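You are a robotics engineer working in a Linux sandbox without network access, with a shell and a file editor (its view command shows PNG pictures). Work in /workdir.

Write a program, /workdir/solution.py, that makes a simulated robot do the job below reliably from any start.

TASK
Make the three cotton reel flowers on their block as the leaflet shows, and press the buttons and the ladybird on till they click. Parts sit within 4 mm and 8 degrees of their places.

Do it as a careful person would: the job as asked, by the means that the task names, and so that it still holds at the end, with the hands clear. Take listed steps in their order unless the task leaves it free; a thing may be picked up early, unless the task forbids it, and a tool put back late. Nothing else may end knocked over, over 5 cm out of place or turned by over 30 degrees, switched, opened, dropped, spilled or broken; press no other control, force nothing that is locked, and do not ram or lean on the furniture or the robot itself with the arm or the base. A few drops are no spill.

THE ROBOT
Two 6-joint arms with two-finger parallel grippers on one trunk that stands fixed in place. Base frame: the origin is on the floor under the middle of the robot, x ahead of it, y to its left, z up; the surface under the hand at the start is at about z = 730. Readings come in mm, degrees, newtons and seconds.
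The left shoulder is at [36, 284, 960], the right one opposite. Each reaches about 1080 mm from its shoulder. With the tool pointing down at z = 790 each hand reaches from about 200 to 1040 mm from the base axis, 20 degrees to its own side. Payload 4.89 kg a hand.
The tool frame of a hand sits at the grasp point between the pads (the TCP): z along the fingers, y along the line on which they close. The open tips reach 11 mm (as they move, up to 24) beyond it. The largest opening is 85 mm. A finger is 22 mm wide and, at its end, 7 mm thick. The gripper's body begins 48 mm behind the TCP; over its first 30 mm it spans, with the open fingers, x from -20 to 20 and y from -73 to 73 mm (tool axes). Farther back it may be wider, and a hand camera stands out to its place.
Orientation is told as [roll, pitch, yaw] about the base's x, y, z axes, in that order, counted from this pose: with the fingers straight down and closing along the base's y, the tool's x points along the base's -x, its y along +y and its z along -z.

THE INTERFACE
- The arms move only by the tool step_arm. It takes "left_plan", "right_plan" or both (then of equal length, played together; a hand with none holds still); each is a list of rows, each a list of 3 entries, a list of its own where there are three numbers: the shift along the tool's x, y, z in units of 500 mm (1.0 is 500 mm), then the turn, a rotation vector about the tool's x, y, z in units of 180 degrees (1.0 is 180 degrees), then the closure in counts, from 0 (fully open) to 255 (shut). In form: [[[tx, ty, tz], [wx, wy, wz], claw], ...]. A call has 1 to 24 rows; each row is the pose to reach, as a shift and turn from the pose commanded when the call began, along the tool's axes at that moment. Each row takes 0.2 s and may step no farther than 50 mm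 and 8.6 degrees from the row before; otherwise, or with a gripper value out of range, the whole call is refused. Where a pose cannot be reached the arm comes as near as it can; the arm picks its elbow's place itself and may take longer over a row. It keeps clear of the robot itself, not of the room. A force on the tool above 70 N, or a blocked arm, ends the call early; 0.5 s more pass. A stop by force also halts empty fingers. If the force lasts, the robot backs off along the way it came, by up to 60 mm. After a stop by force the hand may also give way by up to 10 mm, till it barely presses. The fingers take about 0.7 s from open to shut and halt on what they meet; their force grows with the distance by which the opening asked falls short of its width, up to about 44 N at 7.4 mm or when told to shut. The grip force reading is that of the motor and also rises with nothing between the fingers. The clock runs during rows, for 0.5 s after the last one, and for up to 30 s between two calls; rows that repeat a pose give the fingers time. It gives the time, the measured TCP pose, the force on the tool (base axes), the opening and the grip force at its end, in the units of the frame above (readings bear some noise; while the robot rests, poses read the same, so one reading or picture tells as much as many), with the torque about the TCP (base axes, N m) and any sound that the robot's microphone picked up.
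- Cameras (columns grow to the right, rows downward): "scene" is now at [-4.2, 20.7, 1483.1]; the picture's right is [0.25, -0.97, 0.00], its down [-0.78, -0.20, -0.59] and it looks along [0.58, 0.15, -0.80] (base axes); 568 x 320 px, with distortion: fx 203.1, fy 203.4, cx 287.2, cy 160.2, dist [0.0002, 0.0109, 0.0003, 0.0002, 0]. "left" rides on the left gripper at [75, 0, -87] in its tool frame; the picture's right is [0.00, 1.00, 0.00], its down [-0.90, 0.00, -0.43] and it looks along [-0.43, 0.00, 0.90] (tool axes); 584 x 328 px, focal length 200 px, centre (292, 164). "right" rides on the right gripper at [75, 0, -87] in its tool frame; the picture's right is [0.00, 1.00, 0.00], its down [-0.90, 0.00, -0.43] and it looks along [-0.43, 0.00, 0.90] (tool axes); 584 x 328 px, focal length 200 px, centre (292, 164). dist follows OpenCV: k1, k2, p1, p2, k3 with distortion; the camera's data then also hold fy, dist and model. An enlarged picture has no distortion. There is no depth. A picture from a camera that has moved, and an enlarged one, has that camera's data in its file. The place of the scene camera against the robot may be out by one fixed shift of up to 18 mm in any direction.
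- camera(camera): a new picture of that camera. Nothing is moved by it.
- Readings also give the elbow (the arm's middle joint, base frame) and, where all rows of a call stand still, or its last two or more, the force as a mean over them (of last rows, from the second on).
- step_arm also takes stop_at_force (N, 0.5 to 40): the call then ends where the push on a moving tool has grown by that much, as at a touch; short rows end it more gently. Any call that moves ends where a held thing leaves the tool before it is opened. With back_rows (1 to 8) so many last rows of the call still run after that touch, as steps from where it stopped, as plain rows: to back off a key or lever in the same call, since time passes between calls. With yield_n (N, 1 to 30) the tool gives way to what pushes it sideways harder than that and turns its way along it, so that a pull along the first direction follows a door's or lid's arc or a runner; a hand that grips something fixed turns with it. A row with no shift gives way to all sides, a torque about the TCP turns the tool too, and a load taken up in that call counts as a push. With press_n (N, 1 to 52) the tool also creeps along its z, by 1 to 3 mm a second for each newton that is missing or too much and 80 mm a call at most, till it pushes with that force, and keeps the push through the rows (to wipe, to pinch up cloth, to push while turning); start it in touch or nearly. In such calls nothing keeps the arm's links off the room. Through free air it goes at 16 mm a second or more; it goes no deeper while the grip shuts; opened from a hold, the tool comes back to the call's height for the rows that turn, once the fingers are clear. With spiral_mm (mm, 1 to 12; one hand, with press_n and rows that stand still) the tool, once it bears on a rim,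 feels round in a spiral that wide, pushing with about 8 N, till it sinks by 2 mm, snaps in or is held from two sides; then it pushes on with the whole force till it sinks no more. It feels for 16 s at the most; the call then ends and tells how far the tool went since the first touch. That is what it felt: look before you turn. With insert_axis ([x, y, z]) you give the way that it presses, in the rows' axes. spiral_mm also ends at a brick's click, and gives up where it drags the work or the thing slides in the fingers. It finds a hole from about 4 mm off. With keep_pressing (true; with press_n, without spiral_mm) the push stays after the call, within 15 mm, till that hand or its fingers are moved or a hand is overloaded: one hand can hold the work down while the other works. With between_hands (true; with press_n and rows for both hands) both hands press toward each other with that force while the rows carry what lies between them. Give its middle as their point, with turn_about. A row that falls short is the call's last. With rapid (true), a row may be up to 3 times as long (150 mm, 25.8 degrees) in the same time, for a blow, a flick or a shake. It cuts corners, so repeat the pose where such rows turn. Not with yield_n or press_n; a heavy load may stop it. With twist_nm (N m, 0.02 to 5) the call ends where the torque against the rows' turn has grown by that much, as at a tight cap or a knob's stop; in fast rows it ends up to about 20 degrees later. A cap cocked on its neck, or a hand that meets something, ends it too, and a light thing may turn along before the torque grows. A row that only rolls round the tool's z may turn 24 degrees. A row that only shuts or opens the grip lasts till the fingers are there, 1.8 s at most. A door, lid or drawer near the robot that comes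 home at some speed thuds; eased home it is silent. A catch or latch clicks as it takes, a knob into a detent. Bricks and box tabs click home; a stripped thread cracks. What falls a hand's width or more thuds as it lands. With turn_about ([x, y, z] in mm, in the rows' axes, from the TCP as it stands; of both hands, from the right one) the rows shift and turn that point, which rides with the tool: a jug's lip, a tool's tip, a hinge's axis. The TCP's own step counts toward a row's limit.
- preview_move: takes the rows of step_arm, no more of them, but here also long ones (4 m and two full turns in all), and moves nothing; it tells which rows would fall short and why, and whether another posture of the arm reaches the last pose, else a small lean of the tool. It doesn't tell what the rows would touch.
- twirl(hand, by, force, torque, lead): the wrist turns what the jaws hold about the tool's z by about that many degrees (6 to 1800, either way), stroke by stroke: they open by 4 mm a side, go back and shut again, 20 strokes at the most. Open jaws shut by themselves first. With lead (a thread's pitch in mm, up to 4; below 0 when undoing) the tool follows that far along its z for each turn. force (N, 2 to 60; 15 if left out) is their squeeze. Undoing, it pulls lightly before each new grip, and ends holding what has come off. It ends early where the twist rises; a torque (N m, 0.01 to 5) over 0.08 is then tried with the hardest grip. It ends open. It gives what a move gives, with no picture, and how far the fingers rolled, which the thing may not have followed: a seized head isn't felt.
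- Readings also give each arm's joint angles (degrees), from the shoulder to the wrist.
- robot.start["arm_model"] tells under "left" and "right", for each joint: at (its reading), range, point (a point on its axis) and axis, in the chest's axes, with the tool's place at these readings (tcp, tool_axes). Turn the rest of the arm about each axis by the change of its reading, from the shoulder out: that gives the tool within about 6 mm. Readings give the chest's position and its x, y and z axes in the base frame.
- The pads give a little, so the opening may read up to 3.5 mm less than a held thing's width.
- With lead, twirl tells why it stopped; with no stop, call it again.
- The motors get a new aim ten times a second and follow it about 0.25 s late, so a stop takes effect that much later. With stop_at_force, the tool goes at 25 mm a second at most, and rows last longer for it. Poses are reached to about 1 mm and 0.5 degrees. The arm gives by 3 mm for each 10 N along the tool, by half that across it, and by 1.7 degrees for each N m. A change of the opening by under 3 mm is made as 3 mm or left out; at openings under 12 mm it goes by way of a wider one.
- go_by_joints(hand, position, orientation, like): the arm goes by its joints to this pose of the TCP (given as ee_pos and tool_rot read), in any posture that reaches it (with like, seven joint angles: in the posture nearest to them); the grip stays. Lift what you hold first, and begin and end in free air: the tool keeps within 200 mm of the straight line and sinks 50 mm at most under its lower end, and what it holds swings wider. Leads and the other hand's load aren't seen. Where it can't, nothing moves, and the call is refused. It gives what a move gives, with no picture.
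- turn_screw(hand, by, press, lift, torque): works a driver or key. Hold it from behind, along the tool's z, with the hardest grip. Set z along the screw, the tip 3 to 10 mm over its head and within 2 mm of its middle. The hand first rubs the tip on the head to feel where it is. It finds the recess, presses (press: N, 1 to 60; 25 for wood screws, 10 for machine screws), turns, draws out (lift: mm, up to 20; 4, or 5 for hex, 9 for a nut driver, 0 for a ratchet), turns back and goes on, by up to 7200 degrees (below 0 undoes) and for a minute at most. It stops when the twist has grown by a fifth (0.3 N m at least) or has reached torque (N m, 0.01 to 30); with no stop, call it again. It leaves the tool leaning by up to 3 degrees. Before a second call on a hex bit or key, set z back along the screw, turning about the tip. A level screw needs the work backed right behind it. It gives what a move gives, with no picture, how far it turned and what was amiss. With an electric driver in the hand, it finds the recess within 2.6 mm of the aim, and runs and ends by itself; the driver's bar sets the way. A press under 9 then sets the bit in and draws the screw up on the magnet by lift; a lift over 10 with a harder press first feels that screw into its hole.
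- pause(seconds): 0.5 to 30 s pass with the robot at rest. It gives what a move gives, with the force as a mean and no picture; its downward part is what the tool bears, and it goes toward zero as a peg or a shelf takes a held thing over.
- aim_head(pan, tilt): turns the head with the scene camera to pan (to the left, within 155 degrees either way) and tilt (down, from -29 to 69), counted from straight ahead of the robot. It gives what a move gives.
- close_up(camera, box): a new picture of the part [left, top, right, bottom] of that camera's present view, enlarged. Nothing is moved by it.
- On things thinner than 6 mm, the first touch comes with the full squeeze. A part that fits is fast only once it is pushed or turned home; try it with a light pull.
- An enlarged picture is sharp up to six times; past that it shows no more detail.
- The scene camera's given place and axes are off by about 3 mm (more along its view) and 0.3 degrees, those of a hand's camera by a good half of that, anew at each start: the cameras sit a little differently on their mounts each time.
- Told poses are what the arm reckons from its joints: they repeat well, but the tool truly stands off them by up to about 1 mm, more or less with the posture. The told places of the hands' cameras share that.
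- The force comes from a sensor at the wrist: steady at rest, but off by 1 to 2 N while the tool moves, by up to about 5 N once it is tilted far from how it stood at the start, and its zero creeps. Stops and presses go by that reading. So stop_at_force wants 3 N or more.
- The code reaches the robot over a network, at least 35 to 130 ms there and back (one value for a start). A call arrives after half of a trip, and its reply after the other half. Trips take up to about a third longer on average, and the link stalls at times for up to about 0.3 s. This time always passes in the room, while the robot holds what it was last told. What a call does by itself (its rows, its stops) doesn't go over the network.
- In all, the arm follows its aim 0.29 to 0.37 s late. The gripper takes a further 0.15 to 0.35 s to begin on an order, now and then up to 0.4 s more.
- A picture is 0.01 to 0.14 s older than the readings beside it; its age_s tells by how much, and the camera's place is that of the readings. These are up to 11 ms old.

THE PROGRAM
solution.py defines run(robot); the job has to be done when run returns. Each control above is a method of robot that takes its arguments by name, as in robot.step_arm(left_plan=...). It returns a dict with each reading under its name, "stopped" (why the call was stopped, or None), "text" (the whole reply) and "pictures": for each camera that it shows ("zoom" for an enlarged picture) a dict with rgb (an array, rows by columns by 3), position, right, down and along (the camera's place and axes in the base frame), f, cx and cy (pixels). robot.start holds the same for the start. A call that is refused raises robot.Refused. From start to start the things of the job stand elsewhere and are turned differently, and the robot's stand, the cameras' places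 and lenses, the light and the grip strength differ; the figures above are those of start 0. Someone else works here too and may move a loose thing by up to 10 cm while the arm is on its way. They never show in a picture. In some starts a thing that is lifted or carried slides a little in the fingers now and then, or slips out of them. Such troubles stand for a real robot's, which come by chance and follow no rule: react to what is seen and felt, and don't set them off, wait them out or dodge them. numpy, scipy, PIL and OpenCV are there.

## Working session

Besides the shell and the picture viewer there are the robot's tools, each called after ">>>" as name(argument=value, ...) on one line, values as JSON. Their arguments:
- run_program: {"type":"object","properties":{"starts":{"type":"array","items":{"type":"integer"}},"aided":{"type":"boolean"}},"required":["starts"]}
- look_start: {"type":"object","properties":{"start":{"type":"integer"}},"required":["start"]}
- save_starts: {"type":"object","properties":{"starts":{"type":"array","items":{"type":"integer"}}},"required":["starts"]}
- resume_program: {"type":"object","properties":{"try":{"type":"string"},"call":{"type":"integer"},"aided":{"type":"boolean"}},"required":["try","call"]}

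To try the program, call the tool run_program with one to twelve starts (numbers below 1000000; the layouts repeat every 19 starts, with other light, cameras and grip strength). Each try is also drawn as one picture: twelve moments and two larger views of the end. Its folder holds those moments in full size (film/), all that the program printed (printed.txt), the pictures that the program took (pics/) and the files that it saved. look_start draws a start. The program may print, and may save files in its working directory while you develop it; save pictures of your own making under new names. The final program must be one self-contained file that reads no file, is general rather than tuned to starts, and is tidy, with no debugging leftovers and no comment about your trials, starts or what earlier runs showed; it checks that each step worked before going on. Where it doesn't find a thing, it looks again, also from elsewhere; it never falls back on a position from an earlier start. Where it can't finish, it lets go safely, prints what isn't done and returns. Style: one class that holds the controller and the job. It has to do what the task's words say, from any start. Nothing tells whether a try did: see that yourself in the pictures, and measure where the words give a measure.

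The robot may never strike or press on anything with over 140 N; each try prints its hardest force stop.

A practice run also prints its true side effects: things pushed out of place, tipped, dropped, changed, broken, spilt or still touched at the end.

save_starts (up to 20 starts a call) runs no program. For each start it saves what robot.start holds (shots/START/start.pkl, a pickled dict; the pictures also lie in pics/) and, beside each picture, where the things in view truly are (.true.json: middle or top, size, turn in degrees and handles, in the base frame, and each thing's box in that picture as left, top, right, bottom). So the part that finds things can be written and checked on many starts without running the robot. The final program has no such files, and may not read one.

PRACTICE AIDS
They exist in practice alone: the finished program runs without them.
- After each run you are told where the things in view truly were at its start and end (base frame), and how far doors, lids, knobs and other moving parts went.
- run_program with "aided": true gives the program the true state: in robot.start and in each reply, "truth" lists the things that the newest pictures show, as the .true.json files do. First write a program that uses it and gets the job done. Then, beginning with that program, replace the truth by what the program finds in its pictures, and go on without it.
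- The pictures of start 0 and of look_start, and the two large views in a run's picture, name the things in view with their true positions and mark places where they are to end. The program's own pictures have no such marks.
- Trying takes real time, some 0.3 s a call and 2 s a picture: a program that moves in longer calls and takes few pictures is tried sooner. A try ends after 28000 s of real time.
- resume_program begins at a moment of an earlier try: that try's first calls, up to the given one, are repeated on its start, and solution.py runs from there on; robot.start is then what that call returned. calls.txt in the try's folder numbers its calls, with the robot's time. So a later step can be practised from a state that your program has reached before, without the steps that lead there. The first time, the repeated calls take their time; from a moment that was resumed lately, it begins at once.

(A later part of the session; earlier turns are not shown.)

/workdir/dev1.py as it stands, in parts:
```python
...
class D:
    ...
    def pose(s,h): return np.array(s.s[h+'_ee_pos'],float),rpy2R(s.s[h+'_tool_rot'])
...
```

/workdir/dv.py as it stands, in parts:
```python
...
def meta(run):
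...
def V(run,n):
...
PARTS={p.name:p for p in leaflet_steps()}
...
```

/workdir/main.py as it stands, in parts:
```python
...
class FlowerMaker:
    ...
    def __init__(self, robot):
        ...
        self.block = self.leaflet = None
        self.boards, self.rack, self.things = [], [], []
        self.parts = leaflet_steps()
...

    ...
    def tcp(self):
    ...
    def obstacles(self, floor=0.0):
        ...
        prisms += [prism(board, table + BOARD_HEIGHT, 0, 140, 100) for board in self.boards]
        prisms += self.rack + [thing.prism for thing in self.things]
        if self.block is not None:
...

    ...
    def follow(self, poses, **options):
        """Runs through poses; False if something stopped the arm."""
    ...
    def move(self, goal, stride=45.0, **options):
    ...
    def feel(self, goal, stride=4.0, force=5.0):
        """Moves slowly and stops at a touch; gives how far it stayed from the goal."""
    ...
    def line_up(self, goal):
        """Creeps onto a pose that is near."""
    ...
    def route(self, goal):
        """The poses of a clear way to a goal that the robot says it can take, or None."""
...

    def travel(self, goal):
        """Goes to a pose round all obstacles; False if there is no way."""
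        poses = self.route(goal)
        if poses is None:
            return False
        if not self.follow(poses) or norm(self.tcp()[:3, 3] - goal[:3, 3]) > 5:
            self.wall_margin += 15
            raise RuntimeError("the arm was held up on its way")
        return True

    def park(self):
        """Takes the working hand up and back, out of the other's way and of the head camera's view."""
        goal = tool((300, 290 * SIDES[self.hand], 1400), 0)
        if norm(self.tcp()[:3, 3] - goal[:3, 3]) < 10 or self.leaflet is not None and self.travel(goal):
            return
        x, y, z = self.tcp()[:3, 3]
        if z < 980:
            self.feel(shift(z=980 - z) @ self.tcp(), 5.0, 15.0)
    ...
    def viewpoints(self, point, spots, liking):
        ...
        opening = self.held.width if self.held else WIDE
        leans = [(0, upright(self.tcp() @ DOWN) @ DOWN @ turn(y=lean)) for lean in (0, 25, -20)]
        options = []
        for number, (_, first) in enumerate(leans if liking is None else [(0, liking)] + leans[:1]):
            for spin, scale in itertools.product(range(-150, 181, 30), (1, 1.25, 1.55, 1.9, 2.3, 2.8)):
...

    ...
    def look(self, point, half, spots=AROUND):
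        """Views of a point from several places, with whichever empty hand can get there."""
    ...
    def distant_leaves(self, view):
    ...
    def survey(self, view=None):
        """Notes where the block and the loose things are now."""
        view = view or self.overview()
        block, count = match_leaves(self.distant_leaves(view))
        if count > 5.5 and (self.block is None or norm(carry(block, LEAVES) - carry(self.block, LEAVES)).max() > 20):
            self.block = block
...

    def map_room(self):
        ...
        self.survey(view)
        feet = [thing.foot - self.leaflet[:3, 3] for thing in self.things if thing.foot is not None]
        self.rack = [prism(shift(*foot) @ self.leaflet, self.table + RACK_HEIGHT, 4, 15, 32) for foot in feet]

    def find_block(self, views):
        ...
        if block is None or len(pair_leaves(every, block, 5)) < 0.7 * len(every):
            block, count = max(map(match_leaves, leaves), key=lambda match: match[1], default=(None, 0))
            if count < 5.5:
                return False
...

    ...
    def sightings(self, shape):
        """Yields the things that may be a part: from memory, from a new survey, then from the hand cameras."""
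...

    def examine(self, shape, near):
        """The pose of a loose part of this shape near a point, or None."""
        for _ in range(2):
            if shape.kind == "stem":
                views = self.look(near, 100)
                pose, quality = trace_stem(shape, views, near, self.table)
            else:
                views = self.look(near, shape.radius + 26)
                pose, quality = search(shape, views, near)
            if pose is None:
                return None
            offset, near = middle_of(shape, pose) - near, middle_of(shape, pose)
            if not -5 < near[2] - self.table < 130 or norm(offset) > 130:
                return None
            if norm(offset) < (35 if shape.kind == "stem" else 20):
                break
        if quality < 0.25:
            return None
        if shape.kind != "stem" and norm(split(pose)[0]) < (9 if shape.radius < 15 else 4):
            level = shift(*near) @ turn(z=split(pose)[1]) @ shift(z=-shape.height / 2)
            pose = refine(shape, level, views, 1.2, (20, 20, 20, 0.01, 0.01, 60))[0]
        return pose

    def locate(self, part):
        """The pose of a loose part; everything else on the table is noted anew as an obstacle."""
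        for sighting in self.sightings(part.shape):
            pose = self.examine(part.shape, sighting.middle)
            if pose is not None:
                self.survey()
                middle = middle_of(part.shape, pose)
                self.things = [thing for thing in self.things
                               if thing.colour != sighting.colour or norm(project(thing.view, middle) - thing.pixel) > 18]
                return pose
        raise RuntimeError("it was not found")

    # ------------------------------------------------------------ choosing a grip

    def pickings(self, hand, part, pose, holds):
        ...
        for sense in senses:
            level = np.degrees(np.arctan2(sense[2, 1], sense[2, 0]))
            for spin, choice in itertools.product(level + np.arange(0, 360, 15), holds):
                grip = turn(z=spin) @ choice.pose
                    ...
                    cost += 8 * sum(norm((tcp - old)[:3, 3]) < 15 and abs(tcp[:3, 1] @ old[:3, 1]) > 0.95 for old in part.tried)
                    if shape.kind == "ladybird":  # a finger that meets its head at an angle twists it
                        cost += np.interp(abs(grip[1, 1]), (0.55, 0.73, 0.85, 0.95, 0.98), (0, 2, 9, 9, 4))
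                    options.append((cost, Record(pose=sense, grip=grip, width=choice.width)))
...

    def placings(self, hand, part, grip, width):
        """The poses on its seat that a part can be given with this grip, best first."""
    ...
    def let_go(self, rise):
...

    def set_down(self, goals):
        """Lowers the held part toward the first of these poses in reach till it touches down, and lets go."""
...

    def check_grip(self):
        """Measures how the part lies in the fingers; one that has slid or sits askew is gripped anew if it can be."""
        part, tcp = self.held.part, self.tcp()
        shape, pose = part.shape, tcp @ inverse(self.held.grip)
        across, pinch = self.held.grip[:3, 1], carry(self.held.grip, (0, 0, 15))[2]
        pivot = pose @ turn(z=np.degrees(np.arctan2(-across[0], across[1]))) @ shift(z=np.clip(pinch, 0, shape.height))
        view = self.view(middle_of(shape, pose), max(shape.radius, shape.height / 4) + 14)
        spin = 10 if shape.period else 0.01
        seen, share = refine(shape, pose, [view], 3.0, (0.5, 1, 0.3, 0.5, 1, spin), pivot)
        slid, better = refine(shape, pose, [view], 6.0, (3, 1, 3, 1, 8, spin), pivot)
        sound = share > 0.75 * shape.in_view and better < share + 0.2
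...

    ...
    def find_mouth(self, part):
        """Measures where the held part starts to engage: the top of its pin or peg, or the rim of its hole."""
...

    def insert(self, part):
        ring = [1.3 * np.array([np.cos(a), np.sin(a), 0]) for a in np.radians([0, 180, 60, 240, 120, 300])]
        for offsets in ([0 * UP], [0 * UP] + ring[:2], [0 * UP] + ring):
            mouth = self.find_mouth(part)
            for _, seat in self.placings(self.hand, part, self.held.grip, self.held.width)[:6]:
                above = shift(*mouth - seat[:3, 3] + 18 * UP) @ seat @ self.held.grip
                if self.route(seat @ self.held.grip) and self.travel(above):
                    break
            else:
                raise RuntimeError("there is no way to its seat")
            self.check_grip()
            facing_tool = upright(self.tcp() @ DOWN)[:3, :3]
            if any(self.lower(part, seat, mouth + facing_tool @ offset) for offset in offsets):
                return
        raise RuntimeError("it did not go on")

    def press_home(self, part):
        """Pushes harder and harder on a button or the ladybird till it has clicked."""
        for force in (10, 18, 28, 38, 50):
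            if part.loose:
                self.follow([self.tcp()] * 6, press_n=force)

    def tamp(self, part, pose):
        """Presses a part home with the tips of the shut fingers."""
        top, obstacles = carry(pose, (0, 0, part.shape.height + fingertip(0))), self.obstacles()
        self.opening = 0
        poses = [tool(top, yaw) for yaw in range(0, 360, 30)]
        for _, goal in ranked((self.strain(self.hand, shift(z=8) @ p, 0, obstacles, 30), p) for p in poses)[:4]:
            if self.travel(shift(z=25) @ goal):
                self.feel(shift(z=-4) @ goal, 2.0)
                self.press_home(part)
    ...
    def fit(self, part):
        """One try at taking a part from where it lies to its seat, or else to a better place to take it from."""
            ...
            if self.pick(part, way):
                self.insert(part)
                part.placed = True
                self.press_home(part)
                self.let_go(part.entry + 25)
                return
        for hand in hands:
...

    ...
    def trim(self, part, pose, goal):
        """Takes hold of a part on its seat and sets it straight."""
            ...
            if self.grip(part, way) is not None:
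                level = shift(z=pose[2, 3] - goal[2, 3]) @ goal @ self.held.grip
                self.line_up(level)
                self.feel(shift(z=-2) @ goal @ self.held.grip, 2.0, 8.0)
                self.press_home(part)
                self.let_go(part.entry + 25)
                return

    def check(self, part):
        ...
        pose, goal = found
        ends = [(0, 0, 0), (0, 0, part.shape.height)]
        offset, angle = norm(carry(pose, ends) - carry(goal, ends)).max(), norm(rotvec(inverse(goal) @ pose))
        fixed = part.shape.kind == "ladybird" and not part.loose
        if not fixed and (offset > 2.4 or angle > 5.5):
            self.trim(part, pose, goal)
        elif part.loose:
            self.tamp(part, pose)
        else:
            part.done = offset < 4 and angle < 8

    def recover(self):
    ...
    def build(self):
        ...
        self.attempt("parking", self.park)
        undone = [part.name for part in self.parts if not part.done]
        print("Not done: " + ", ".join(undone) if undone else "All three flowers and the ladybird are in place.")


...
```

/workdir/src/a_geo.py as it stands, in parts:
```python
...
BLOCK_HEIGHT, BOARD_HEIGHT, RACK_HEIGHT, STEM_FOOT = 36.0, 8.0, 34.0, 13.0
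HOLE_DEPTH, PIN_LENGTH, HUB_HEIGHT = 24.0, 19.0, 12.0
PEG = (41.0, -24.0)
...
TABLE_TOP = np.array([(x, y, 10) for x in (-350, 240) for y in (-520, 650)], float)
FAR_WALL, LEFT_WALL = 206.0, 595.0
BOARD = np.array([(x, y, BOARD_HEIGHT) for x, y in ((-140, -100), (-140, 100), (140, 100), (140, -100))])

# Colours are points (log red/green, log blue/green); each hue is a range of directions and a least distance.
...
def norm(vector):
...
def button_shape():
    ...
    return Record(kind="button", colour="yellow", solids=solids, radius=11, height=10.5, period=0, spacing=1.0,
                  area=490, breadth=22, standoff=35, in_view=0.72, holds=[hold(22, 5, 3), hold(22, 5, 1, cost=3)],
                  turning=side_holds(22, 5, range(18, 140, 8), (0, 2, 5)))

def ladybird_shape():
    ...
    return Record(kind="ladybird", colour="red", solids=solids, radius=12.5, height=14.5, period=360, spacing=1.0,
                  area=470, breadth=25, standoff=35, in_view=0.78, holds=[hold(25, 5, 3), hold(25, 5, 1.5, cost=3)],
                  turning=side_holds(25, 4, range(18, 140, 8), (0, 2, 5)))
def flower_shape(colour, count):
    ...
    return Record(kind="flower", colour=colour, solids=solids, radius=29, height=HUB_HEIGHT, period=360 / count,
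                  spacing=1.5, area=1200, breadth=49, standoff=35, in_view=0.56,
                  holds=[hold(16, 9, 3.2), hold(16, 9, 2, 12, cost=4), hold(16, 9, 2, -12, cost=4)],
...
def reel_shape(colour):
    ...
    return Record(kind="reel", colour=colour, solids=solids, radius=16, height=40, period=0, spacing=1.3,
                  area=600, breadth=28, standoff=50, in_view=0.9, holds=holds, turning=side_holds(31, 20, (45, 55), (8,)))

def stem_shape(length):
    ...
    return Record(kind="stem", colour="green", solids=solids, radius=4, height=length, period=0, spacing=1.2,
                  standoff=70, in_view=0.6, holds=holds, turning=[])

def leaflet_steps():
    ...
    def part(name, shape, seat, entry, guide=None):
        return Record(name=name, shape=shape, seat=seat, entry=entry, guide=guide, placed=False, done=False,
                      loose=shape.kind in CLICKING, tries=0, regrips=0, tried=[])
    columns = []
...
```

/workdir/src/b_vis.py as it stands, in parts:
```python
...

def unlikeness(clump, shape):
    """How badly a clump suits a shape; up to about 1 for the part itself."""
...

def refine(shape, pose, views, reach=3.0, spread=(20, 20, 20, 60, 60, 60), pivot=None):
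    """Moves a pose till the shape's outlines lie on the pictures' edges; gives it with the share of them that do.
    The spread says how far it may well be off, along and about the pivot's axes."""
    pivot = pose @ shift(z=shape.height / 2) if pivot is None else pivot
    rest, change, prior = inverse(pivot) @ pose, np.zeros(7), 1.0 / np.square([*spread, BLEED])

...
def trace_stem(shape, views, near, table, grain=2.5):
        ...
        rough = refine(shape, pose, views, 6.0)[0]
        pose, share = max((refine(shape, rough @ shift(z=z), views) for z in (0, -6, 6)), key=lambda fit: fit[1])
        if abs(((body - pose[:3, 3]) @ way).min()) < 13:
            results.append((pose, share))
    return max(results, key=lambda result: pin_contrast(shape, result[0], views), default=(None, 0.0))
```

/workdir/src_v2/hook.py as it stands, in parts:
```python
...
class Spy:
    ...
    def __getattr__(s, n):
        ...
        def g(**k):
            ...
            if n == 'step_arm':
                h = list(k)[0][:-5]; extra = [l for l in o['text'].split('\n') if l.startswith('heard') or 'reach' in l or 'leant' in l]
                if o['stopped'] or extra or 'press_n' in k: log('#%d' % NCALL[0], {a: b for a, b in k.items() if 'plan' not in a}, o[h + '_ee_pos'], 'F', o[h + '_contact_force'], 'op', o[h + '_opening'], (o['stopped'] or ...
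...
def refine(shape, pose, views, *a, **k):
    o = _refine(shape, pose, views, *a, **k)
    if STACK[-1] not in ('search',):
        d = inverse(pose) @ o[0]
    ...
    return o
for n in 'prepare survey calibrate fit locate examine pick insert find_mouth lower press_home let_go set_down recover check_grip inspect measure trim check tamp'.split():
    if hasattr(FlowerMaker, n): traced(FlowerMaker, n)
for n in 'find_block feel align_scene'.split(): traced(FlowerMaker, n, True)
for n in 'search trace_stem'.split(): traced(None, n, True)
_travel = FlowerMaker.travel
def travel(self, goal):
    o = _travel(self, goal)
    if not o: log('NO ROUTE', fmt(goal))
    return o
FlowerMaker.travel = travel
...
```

View /workdir/pics/m.png

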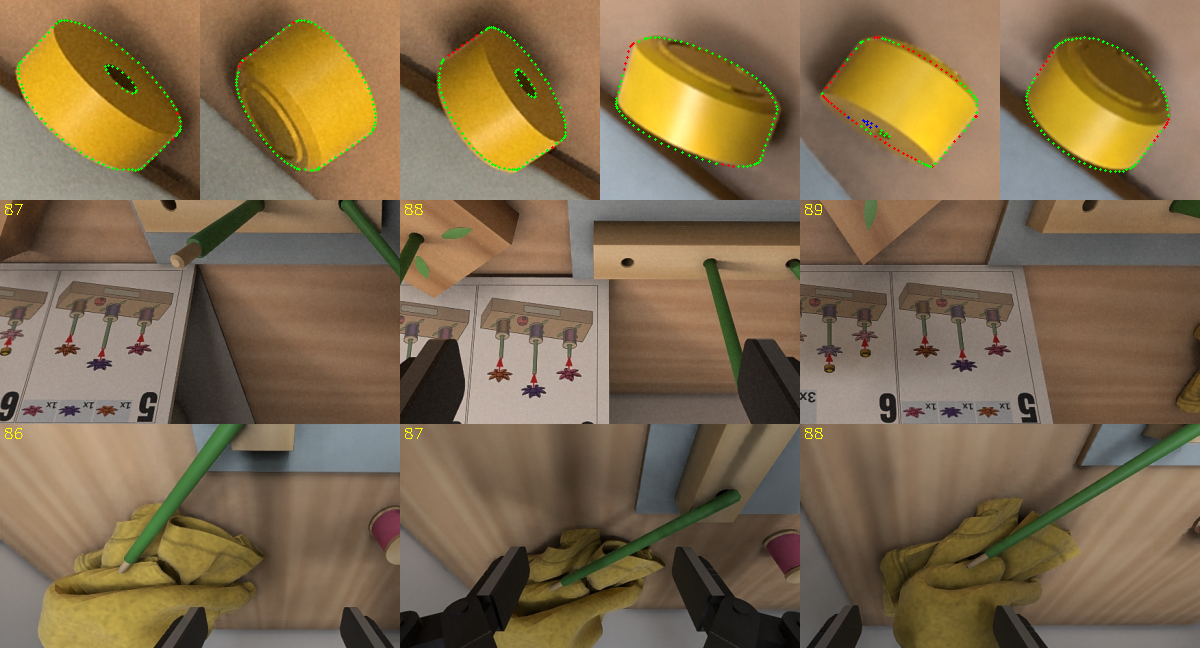

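```bash
cd /workdir && python3 - <<'E'
p='/workdir/src/b_vis.py'; s=open(p).read()
def rep(a,b):
    global s
    assert s.count(a)==1,(s.count(a),a); s=s.replace(a,b)
rep('''        pose, share = max((refine(shape, rough @ shift(z=z), views) for z in (0, -6, 6)), key=lambda fit: fit[1])
        if abs(((body - pose[:3, 3]) @ way).min()) < 13:
            results.append((pose, share))
    return max(results, key=lambda result: pin_contrast(shape, result[0], views), default=(None, 0.0))
''','''        pose, share = max((refine(shape, rough @ shift(z=z), views) for z in (0, -6, 6)), key=lambda fit: fit[1])
        results.append((pose, share * (abs(((body - pose[:3, 3]) @ way).min()) < 13)))
    return max(results, key=lambda result: pin_contrast(shape, result[0], views))


def fit_held(shape, pose, grip, view):
    """The pose of a held part and its share. It may have turned between the pads, or slid along its axis."""
    pinch = np.clip(carry(grip, (0, 0, 15))[2], 0, shape.height)
    pivot = pose @ turn(z=np.degrees(np.arctan2(-grip[0, 1], grip[1, 1]))) @ shift(z=pinch)
    spread = shape.play[0], 1, shape.play[1], 0.4, 1, 12 if shape.period else 0.01
    starts = itertools.product((0, 3.5, -3.5), (0, 15, -15) if shape.period else (0,))
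    fits = [refine(shape, pose, [view], 2.5, spread, pivot, (0, 0, z, 0, 0, spin)) for z, spin in starts]
    return max(fits, key=lambda fit: fit[1])
''')
rep('''spread=(20, 20, 20, 60, 60, 60), pivot=None):''','''spread=(20, 20, 20, 60, 60, 60), pivot=None, start=(0,) * 6):''')
rep('''    The spread says how far it may well be off, along and about the pivot's axes."""''','''    The spread says how far it may well be off, along and about the pivot's axes, and the start where to begin."""''')
rep('''np.zeros(7), 1.0 / np.square([*spread, BLEED])''','''np.r_[start, 0.0], 1.0 / np.square([*spread, BLEED])''')
open(p,'w').write(s)
p='/workdir/src/a_geo.py'; s=open(p).read()
rep('in_view=0.72','play=(0.4, 3)'); rep('in_view=0.78','play=(0.8, 1.5)'); rep('in_view=0.56','play=(1.5, 1.5)'); rep('in_view=0.9','play=(1, 1.5)'); rep('in_view=0.6','play=(0.3, 1)')
open(p,'w').write(s)
E
./build.sh >/dev/null; cat > t_grip.py <<'E'
import sys; runs=sys.argv[1:]; sys.argv=sys.argv[:1]
exec(open('/workdir/dv.py').read())
for run in runs:
    last=None
    for m in meta(run):
        if m['stack'][-1]!='check_grip': continue
        name,grip=m['held']; shape=PARTS[name].shape
        if name==last: continue
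        last=name
        v=V(run,m['n']); pose=m['tcp']@inverse(grip); seen,share=fit_held(shape,pose,grip,v)
        T=[t for t in m['truth'] if shape.kind in t['name']]
        off=(0,-1.4*(shape.kind=='ladybird'),shape.height/2)
        if not T: continue
        t=min(T,key=lambda t:norm(carry(pose,off)-t['centre'])); R=upright(m['tcp']@DOWN)[:3,:3]
        print(run[2:],m['n'],shape.kind[:4],shape.colour[:2],'sh %.2f'%share,'by',((carry(seen,off)-carry(pose,off))@R).round(1),rotvec(inverse(pose)@seen).round(0),'err',((carry(seen,off)-t['centre'])@R).round(1),'%.0f'%(wrap(split(seen)[1]-t['yaw'],shape.period) if shape.period else 0),flush=True)
E
python3 t_grip.py 020_start3 020_start14 020_start16 > o1.txt 2>&1 & python3 t_grip.py 017_start1 020_start2 020_start4 020_start8 > o2.txt 2>&1; wait; cat o1.txt o2.txt | sed 's/  */ /g; s/_start/_/'
```

```text
0_3 33 lady re sh 0.76 by [ 0.1 -1.2 0.2] [0. 0. 0.] err [-0.3 -0.3 0.4] -1
0_3 52 stem gr sh 0.80 by [0. 0.2 0.1] [-0. 0. -0.] err [ 0.7 0.1 -0.3] 0
0_3 65 stem gr sh 0.91 by [ 0.4 -0.7 -0.1] [-0. -1. 0.] err [0.5 0.4 1.3] 0
0_3 78 stem gr sh 0.85 by [0.2 0.1 0.1] [ 0. 0. -0.] err [ 0.3 -0.1 0.5] 0
0_3 93 reel pi sh 0.93 by [ 0.2 -0.1 0.1] [ 0. -0. -0.] err [-0.2 0. 0.4] 0
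0_3 108 reel pu sh 0.94 by [-0.3 -0.7 -0. ] [-0. -0. -0.] err [-0.2 -0.7 1. ] 0
0_3 123 reel or sh 0.96 by [-0. 0.5 -0. ] [-0. 0. 0.] err [ 0.2 -0.1 0.1] 0
0_3 150 flow pi sh 0.60 by [-1.2 -0.4 -0.6] [ 0. 0. 15.] err [ 0.7 -0.2 -0.5] -0
0_3 208 flow pu sh 0.72 by [ 0.1 -0.2 0. ] [-0. 0. 0.] err [ 0.5 -0.4 -0.8] 1
0_3 223 flow or sh 0.58 by [ 0.1 -0.5 -0.2] [ 0. -0. -0.] err [ 1.6 0.4 -0.2] -0
0_3 250 butt ye sh 0.80 by [-0. -0.6 -0.5] [-0. -0. -0.] err [ 0.3 -0.8 -0.2] 0
0_3 265 butt ye sh 0.81 by [ 0.1 -0.1 2.8] [ 0. -0. 0.] err [ 0.7 -0.5 -0.5] 0
0_3 390 butt ye sh 0.75 by [0. 0.1 0.2] [-0. -0. 0.] err [-0.3 0.3 2. ] 0
0_14 34 lady re sh 0.77 by [-0.1 0.2 -0.2] [-0. -0. -0.] err [-0. -0.3 -0.6] 0
0_14 47 stem gr sh 0.86 by [ 0. 0. -0.] [ 0. -0. 0.] err [ 1.3 0.4 -0.4] 0
0_14 63 stem gr sh 0.93 by [ 0.4 -0.2 0.1] [ 0. -0. -0.] err [ 1.1 -0.2 -0.8] 0
0_14 76 stem gr sh 0.87 by [0.3 0.2 0.1] [ 1. -0. -0.] err [ 0.8 0.5 -0.2] 0
0_14 91 reel pi sh 0.90 by [-0.1 0.6 -0.2] [ 0. -0. 0.] err [0.2 0.6 0.7] 0
0_14 106 reel pu sh 0.90 by [-0.2 0.5 -0.2] [ 0. -0. -0.] err [ 0.5 -0.2 0.7] 0
0_14 133 reel or sh 0.85 by [-0.4 -0.3 0.3] [ 0. -0. 0.] err [-0.3 0.5 -0. ] 0
0_14 148 flow pi sh 0.64 by [ 0.1 0.1 -0.2] [0. 0. 0.] err [ 0.6 -0.2 -0.2] -0
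0_14 163 flow pu sh 0.65 by [ 0. 0.5 -0.2] [0. 0. 0.] err [0.5 0.4 0.1] -0
0_14 178 flow or sh 0.54 by [ 0.5 0.5 -0.1] [ 0. -0. -2.] err [ 0.9 -1. -0.5] -0
0_14 232 butt ye sh 0.64 by [ 0. 0.4 -0. ] [ 0. -0. 0.] err [0.5 0.2 0.5] 0
0_14 247 butt ye sh 0.76 by [ 0. 0. -0.3] [ 0. 0. -0.] err [0.7 0. 0.2] 0
0_14 274 butt ye sh 0.74 by [ 0. 0.2 -0.1] [0. 0. 0.] err [-0. -0.4 1. ] 0
0_16 33 lady re sh 0.79 by [ 0. -1.2 -0.2] [ 0. 0. -3.] err [-0.6 0.1 0.7] -1
0_16 46 stem gr sh 0.81 by [0.1 0.6 0.1] [ 0. -0. -0.] err [ 0.4 -0.5 0.7] 0
0_16 66 stem gr sh 0.91 by [-0.1 0.1 -0.3] [ 0. -0. 0.] err [ 0. -0.1 0.1] 0
7_1 30 lady re sh 0.82 by [0.1 1.1 0.1] [ 0. -0. -6.] err [-0.4 -0.4 -0. ] 1
7_1 39 stem gr sh 0.77 by [ 0. 0.1 -0.2] [-0. 0. -0.] err [ 0.6 0.3 -0.2] 0
7_1 48 stem gr sh 0.88 by [ 0.4 0. -0. ] [-0. -0. 0.] err [-0.4 0.1 0.2] 0
7_1 63 stem gr sh 0.80 by [-0.1 -0. -0.1] [-0. -0. -0.] err [ 0.6 -0.1 1.1] 0
7_1 77 reel pi sh 0.93 by [0. 0.1 0.1] [-0. 0. 0.] err [-0.2 0.5 0.4] 0
7_1 95 reel pu sh 0.95 by [-0.1 -0.1 -0.1] [-0. -0. -0.] err [-0.2 0.6 0.4] 0
7_1 106 reel or sh 0.90 by [ 0. 0.5 -0.2] [-0. -0. 0.] err [ 0.2 -0.5 1. ] 0
7_1 136 flow pi sh 0.58 by [-0.1 -0.1 -0.1] [-0. 0. 0.] err [ 0.4 0.5 -0.8] -0
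7_1 147 flow pu sh 0.63 by [-0. -0.2 -0.1] [ 0. -0. -0.] err [ 0.5 -0.1 -1.1] 0
7_1 158 flow or sh 0.53 by [ 0.1 -0.3 -0.1] [ 0. -0. -0.] err [ 1.2 0.9 -0.8] 0
7_1 169 butt ye sh 0.77 by [0.1 0.4 2.1] [-0. -0. -0.] err [ 0. -0.8 -0.9] 0
7_1 180 butt ye sh 0.69 by [ 0. -0.1 -0.4] [ 0. -0. 0.] err [-0. 0.1 -0.1] 0
7_1 191 butt ye sh 0.73 by [ 0. -0. 0.] [ 0. -0. 0.] err [-0.3 0.4 -0.9] 0
0_2 34 lady re sh 0.73 by [0.2 0.1 0.5] [-0. 0. 9.] err [0.2 0. 0.4] -2
0_2 47 stem gr sh 0.87 by [ 0. -0.6 0. ] [ 0. 0. -0.] err [ 1. 0.1 -0.1] 0
0_2 60 stem gr sh 0.90 by [ 0. 0.1 -0.1] [-0. 0. 0.] err [-0. 0.4 -0.1] 0
0_4 34 lady re sh 0.59 by [ 0.4 -0.5 0.4] [ -0. 0. -11.] err [ 0.1 -0.4 0.2] 1
0_4 62 stem gr sh 0.78 by [0.1 0.1 0.2] [ 0. -0. -0.] err [-0.1 0.3 0.3] 0
0_4 75 stem gr sh 0.95 by [ 0.3 0.3 -0.1] [-0. -0. 0.] err [ 0.7 0.3 -0. ] 0
0_8 34 lady re sh 0.77 by [-0. -0.3 -0.1] [-0. 0. 0.] err [ 0.5 0.1 -0. ] 0
0_8 50 stem gr sh 0.85 by [0. 0.3 0.1] [-0. 0. 0.] err [ 0.2 -0.2 -0.5] 0
0_8 63 stem gr sh 0.90 by [0.3 1.1 0. ] [ 0. -0. -0.] err [-0.2 0.2 -0.1] 0
```

```bash
cd /workdir && python3 - <<'E'
p='/workdir/src/c_job.py'; s=open(p).read()
def rep(a,b):
    global s
    assert s.count(a)==1,(s.count(a),a); s=s.replace(a,b)
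def method(name,new):
    """replace a whole method"""
    global s
    i=s.index('    def %s(self'%name); ends=[k for k in (s.find('\n    def ',i+5), s.find('\n    # ----',i), s.find('\n\ndef ',i)) if k>0]
    s=s[:i]+new.strip('\n')+'\n'+s[min(ends):]

rep('self.boards, self.rack, self.things = [], [], []','self.boards, self.rack, self.standing, self.things = [], [], [], []')
rep('prisms += self.rack + [thing.prism for thing in self.things]','prisms += self.rack + [thing.prism for thing in self.standing + self.things]')
rep('''        feet = [thing.foot - self.leaflet[:3, 3] for thing in self.things if thing.foot is not None]
''','''        self.standing = [thing for thing in self.things if thing.foot is not None]
        feet = [thing.foot - self.leaflet[:3, 3] for thing in self.standing]
''')
method('travel','''
    def travel(self, goal):
        """Goes to a pose round all obstacles, and feels its way down among the things; False if there is no way."""
        poses = self.route(goal)
        if poses is None:
            return False
        places = np.array([pose[:3, 3] for pose in [self.tcp()] + poses])
        steps, hanging = np.diff(places, axis=0), self.held.part.shape.height if self.held else 0
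        sinking = (steps[:, 2] < -1 - 0.3 * norm(steps)) & (places[1:, 2] - hanging < self.table + HEADROOM)
        first = sinking.argmax() if sinking.any() else len(poses)
        fast, slow = poses[:first], poses[first:]
        arrived = self.follow(fast + fast[-1:]) and self.follow(slow, stop_at_force=15)
        if not arrived or norm(self.tcp()[:3, 3] - goal[:3, 3]) > 5:
            self.wall_margin += 15
            raise RuntimeError("the arm was held up on its way")
        return True
''')
rep('''        leans = [(0, upright(self.tcp() @ DOWN) @ DOWN @ turn(y=lean)) for lean in (0, 25, -20)]
        options = []
        for number, (_, first) in enumerate(leans if liking is None else [(0, liking)] + leans[:1]):''','''        leans = [upright(self.tcp() @ DOWN) @ DOWN @ turn(y=lean) for lean in (0, 25, -20)]
        options = []
        for number, first in enumerate(leans if liking is None else [liking] + leans[:1]):''')
rep('''        block, count = match_leaves(self.distant_leaves(view))
        if count > 5.5 and (self.block is None or norm(carry(block, LEAVES) - carry(self.block, LEAVES)).max() > 20):''','''        block, count = match_leaves(self.distant_leaves(view), self.block)
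        if count > 5.5 and (self.block is None or norm(carry(block, LEAVES) - carry(self.block, LEAVES)).max() > 20):''')
rep('''            block, count = max(map(match_leaves, leaves), key=lambda match: match[1], default=(None, 0))
''','''            matches = [match_leaves(some, block) for some in leaves]
            block, count = max(matches, key=lambda match: match[1], default=(None, 0))
''')
method('examine','''
    def examine(self, shape, near):
        """The pose of a loose part of this shape near a point, or None."""
        for _ in range(3):
            if shape.kind == "stem":
                views = self.look(near, 100, CAMERA_PLACE + 1.4 * (AROUND - CAMERA_PLACE))
                pose, quality = trace_stem(shape, views, near, self.table)
            else:
                views = self.look(near, shape.radius + 26)
                pose, quality = search(shape, views, near)
            if pose is None:
                return None
            offset, near = middle_of(shape, pose) - near, middle_of(shape, pose)
            if not -5 < near[2] - self.table < 130 or norm(offset) > 130:
                return None
            if norm(offset) < (30 if shape.kind == "stem" else 20):
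                break
        if quality < 0.3:
            return None
        if shape.kind != "stem" and norm(split(pose)[0]) < (9 if shape.radius < 15 else 4):
            level = shift(*near) @ turn(z=split(pose)[1]) @ shift(z=-shape.height / 2)
            pose = refine(shape, level, views, 1.2, (20, 20, 20, 0.01, 0.01, 60))[0]
        return pose
''')
method('locate','''
    def locate(self, part):
        """The pose of a loose part; everything else on the table is noted anew as an obstacle."""
        for sighting in self.sightings(part.shape):
            pose = self.examine(part.shape, sighting.middle)
            if pose is not None:
                self.survey()
                middle = middle_of(part.shape, pose)
                self.things = [thing for thing in self.things if thing.colour != sighting.colour or not covers(thing, middle)]
                self.standing = [thing for thing in self.standing if norm((thing.foot - middle)[:2]) > 20]
                return pose
        raise RuntimeError("it was not found")
''')
rep('''            level = np.degrees(np.arctan2(sense[2, 1], sense[2, 0]))
            for spin, choice in itertools.product(level + np.arange(0, 360, 15), holds):''','''            level = np.degrees(np.arctan2(sense[2, 1], sense[2, 0])) if abs(sense[2, 2]) < 0.99 else 0
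            for spin, choice in itertools.product(level + np.arange(0, 360, 11.25), holds):''')
rep('''                    if shape.kind == "ladybird":  # a finger that meets its head at an angle twists it
                        cost += np.interp(abs(grip[1, 1]), (0.55, 0.73, 0.85, 0.95, 0.98), (0, 2, 9, 9, 4))''','''                    if shape.kind == "ladybird":  # it sits still between the pads by its flanks, or head on
                        cost += np.interp(abs(wrap(spin, 180)), (0, 11, 34, 45, 56, 67.5, 79), (2, 9, 9, 5, 4, 0, 4))''')
method('set_down','''
    def feel_round(self):
        """Searches in a spiral for the hole or peg that the held part has just missed."""
        self.follow([self.tcp()] * 2, press_n=5, spiral_mm=5)

    def set_down(self, goals):
        """Lowers the held part toward the first of these poses in reach till it touches down, and lets go."""
        shape, grip = self.held.part.shape, self.held.grip
        for goal in goals[:8]:
            if self.route(goal @ grip) and self.travel(shift(z=shape.standoff) @ goal @ grip):
                self.line_up(shift(z=0.5 * shape.standoff) @ goal @ grip)
                break
        self.feel(shift(z=self.table - 10 - (self.tcp() @ inverse(grip))[2, 3]) @ self.tcp(), 3.0)
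        pose = self.tcp() @ inverse(grip)
        if shape.kind == "stem" and pose[2, 2] > 0.9 and pose[2, 3] > self.table + STEM_FOOT + 10:
            self.feel_round()
        self.let_go(shape.standoff)
''')
method('check_grip','''
    def check_grip(self):
        """Measures how the part lies in the fingers."""
        shape, pose = self.held.part.shape, self.tcp() @ inverse(self.held.grip)
        view = self.view(middle_of(shape, pose), max(shape.radius, shape.height / 4) + 14)
        seen, share = fit_held(shape, pose, self.held.grip, view)
        if share < 0.3:
            raise RuntimeError("it sits askew in the fingers")
        self.held.grip = inverse(seen) @ self.tcp()
''')
method('lower','''
    def lower(self, part, seat, mouth, offset):
        """Threads the held part on, aiming so far beside the mouth, and takes it down to its seat; False if it missed."""
        aside, engaged = shift(*(mouth - seat[:3, 3])[:2]), min(0.6 * part.entry, 12)

        def at(height):
            return shift(*offset) @ aside @ shift(z=height) @ seat @ self.held.grip

        def height():
            return (self.tcp() - at(0))[2, 3]

        self.line_up(at(part.entry + 4))
        self.feel(at(part.entry - engaged), 1.5, 4.0)
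        if height() > part.entry - 0.55 * engaged and not part.guide:  # a stem would give way, but the block holds still
            self.feel_round()
        if height() > part.entry - 0.55 * engaged:
            self.move(at(part.entry + 6), 3.0)
            return False
        self.held.grip = inverse(aside @ shift(z=height()) @ seat) @ self.tcp()
        if part.shape.kind != "ladybird" and height() > 2:
            self.feel(shift(z=max(height() - 20, 0.4 * height())) @ seat @ self.held.grip, 3.0)
        return True
''')
method('insert','''
    def insert(self, part):
        """Takes the held part to its pin, peg or hole and threads it on; gives its pose on the seat."""
        row = [np.array([x, 0, 0]) for x in (0, 1.2, -1.2, 2.4, -2.4)]
        ring = [1.3 * np.array([np.cos(a), np.sin(a), 0]) for a in np.radians([60, 240, 120, 300])]
        for offsets in (row[:1], row, row[:1] + ring):
            mouth = self.find_mouth(part)
            for _, seat in self.placings(self.hand, part, self.held.grip, self.held.width)[:6]:
                above = shift(*mouth - seat[:3, 3] + 18 * UP) @ seat @ self.held.grip
                if self.route(seat @ self.held.grip) and self.travel(above):
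                    break
            else:
                raise RuntimeError("there is no way to its seat")
            self.check_grip()
            facing_tool = upright(self.tcp() @ DOWN)[:3, :3]
            if any(self.lower(part, seat, mouth, facing_tool @ offset) for offset in offsets):
                return seat
        raise RuntimeError("it did not go on")

    def settle(self, part, seat):
        """Pushes the held part down on its seat and lets go. The ladybird would turn between the pads under a push,
        so it is left on its peg for the fingertips."""
        part.placed = True
        if part.shape.kind != "ladybird":
            for force in (5, 10, 16):
                if self.feel(shift(z=-2) @ seat @ self.held.grip, 4.0, force) < 4.5 or part.loose:
                    break
            self.press_home(part)
        self.let_go(part.entry + 25)
''')
rep('''                self.insert(part)
                part.placed = True
                self.press_home(part)
                self.let_go(part.entry + 25)
''','''                self.settle(part, self.insert(part))
''')
rep('''                level = shift(z=pose[2, 3] - goal[2, 3]) @ goal @ self.held.grip
                self.line_up(level)
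                self.feel(shift(z=-2) @ goal @ self.held.grip, 2.0, 8.0)
                self.press_home(part)
                self.let_go(part.entry + 25)
''','''                self.check_grip()
                self.line_up(shift(z=pose[2, 3] - goal[2, 3]) @ goal @ self.held.grip)
                self.settle(part, goal)
''')
rep('''        ends = [(0, 0, 0), (0, 0, part.shape.height)]
        offset, angle = norm(carry(pose, ends) - carry(goal, ends)).max(), norm(rotvec(inverse(goal) @ pose))
        fixed = part.shape.kind == "ladybird" and not part.loose
        if not fixed and (offset > 2.4 or angle > 5.5):
            self.trim(part, pose, goal)
        elif part.loose:
            self.tamp(part, pose)
        else:
            part.done = offset < 4 and angle < 8
''','''        ends = np.outer((0, part.shape.height), UP)
        offset = norm(carry(pose, ends) - carry(goal, ends + SNAP_TRAVEL * part.loose * UP)).max()
        angle = norm(rotvec(inverse(goal) @ pose))
        fast = part.shape.kind == "ladybird" and not part.loose
        if (offset > 2.4 or angle > 5) and not fast and part.trims < 3:
            part.trims += 1
            self.trim(part, pose, goal)
        elif part.loose:
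            self.tamp(part, pose)
        else:
            part.done, part.askew = True, offset > 4 or angle > 8
''')
rep('''        undone = [part.name for part in self.parts if not part.done]''','''        undone = [part.name for part in self.parts if part.askew or not part.done]''')
open(p,'w').write(s)

p='/workdir/src/a_geo.py'; s=open(p).read()
rep('''                      loose=shape.kind in CLICKING, tries=0, regrips=0, tried=[])''','''                      askew=False, loose=shape.kind in CLICKING, tries=0, trims=0, tried=[])''')
rep('''HOLE_DEPTH, PIN_LENGTH, HUB_HEIGHT = 24.0, 19.0, 12.0''','''HOLE_DEPTH, PIN_LENGTH, HUB_HEIGHT, SNAP_TRAVEL = 24.0, 19.0, 12.0, 1.3''')
rep('''FAR_WALL, LEFT_WALL = 206.0, 595.0
''','''FAR_WALL, LEFT_WALL = 206.0, 595.0
HEADROOM = 210.0  # below this height over the table, the fingers may meet a stem
''')
open(p,'w').write(s)

p='/workdir/src/b_vis.py'; s=open(p).read()
rep('''def unlikeness(clump, shape):''','''def covers(clump, point):
    """Whether a clump lies over a point, as its view shows them."""
    return norm(project(clump.view, clump.points) - project(clump.view, point)).min() < 7


def unlikeness(clump, shape):''')
open(p,'w').write(s)

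p='/workdir/src/hook.py'; s=open(p).read()
rep("if STACK[-1] not in ('search',):","if STACK[-1] not in ('search', 'trace_stem', 'fit_held'):")
rep("for n in 'search trace_stem'.split(): traced(None, n, True)","""for n in 'search trace_stem'.split(): traced(None, n, True)
_fit_held = fit_held
def fit_held(shape, pose, grip, view):
    STACK.append('fit_held'); o = _fit_held(shape, pose, grip, view); STACK.pop()
    log('~ held', shape.kind, view.n, 'by', middle_of(shape, o[0]) - middle_of(shape, pose), rotvec(inverse(pose) @ o[0]), 'share %.2f' % o[1], versus(shape, o[0]))
    return o""")
rep("or 'leant' in l]","or 'leant' in l or 'first touch' in l]")
rep("measure trim check tamp'","measure trim check tamp settle'")
open(p,'w').write(s)
E
./build.sh; python3 -m pyflakes main.py 2>/dev/null; sed -n '/def lower/,/return True/p' main.py | tail -8
```

```text
1646 solution.py
            self.feel_round()
        if height() > part.entry - 0.55 * engaged:
            self.move(at(part.entry + 6), 3.0)
            return False
        self.held.grip = inverse(aside @ shift(z=height()) @ seat) @ self.tcp()
        if part.shape.kind != "ladybird" and height() > 2:
            self.feel(shift(z=max(height() - 20, 0.4 * height())) @ seat @ self.held.grip, 3.0)
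        return True
```

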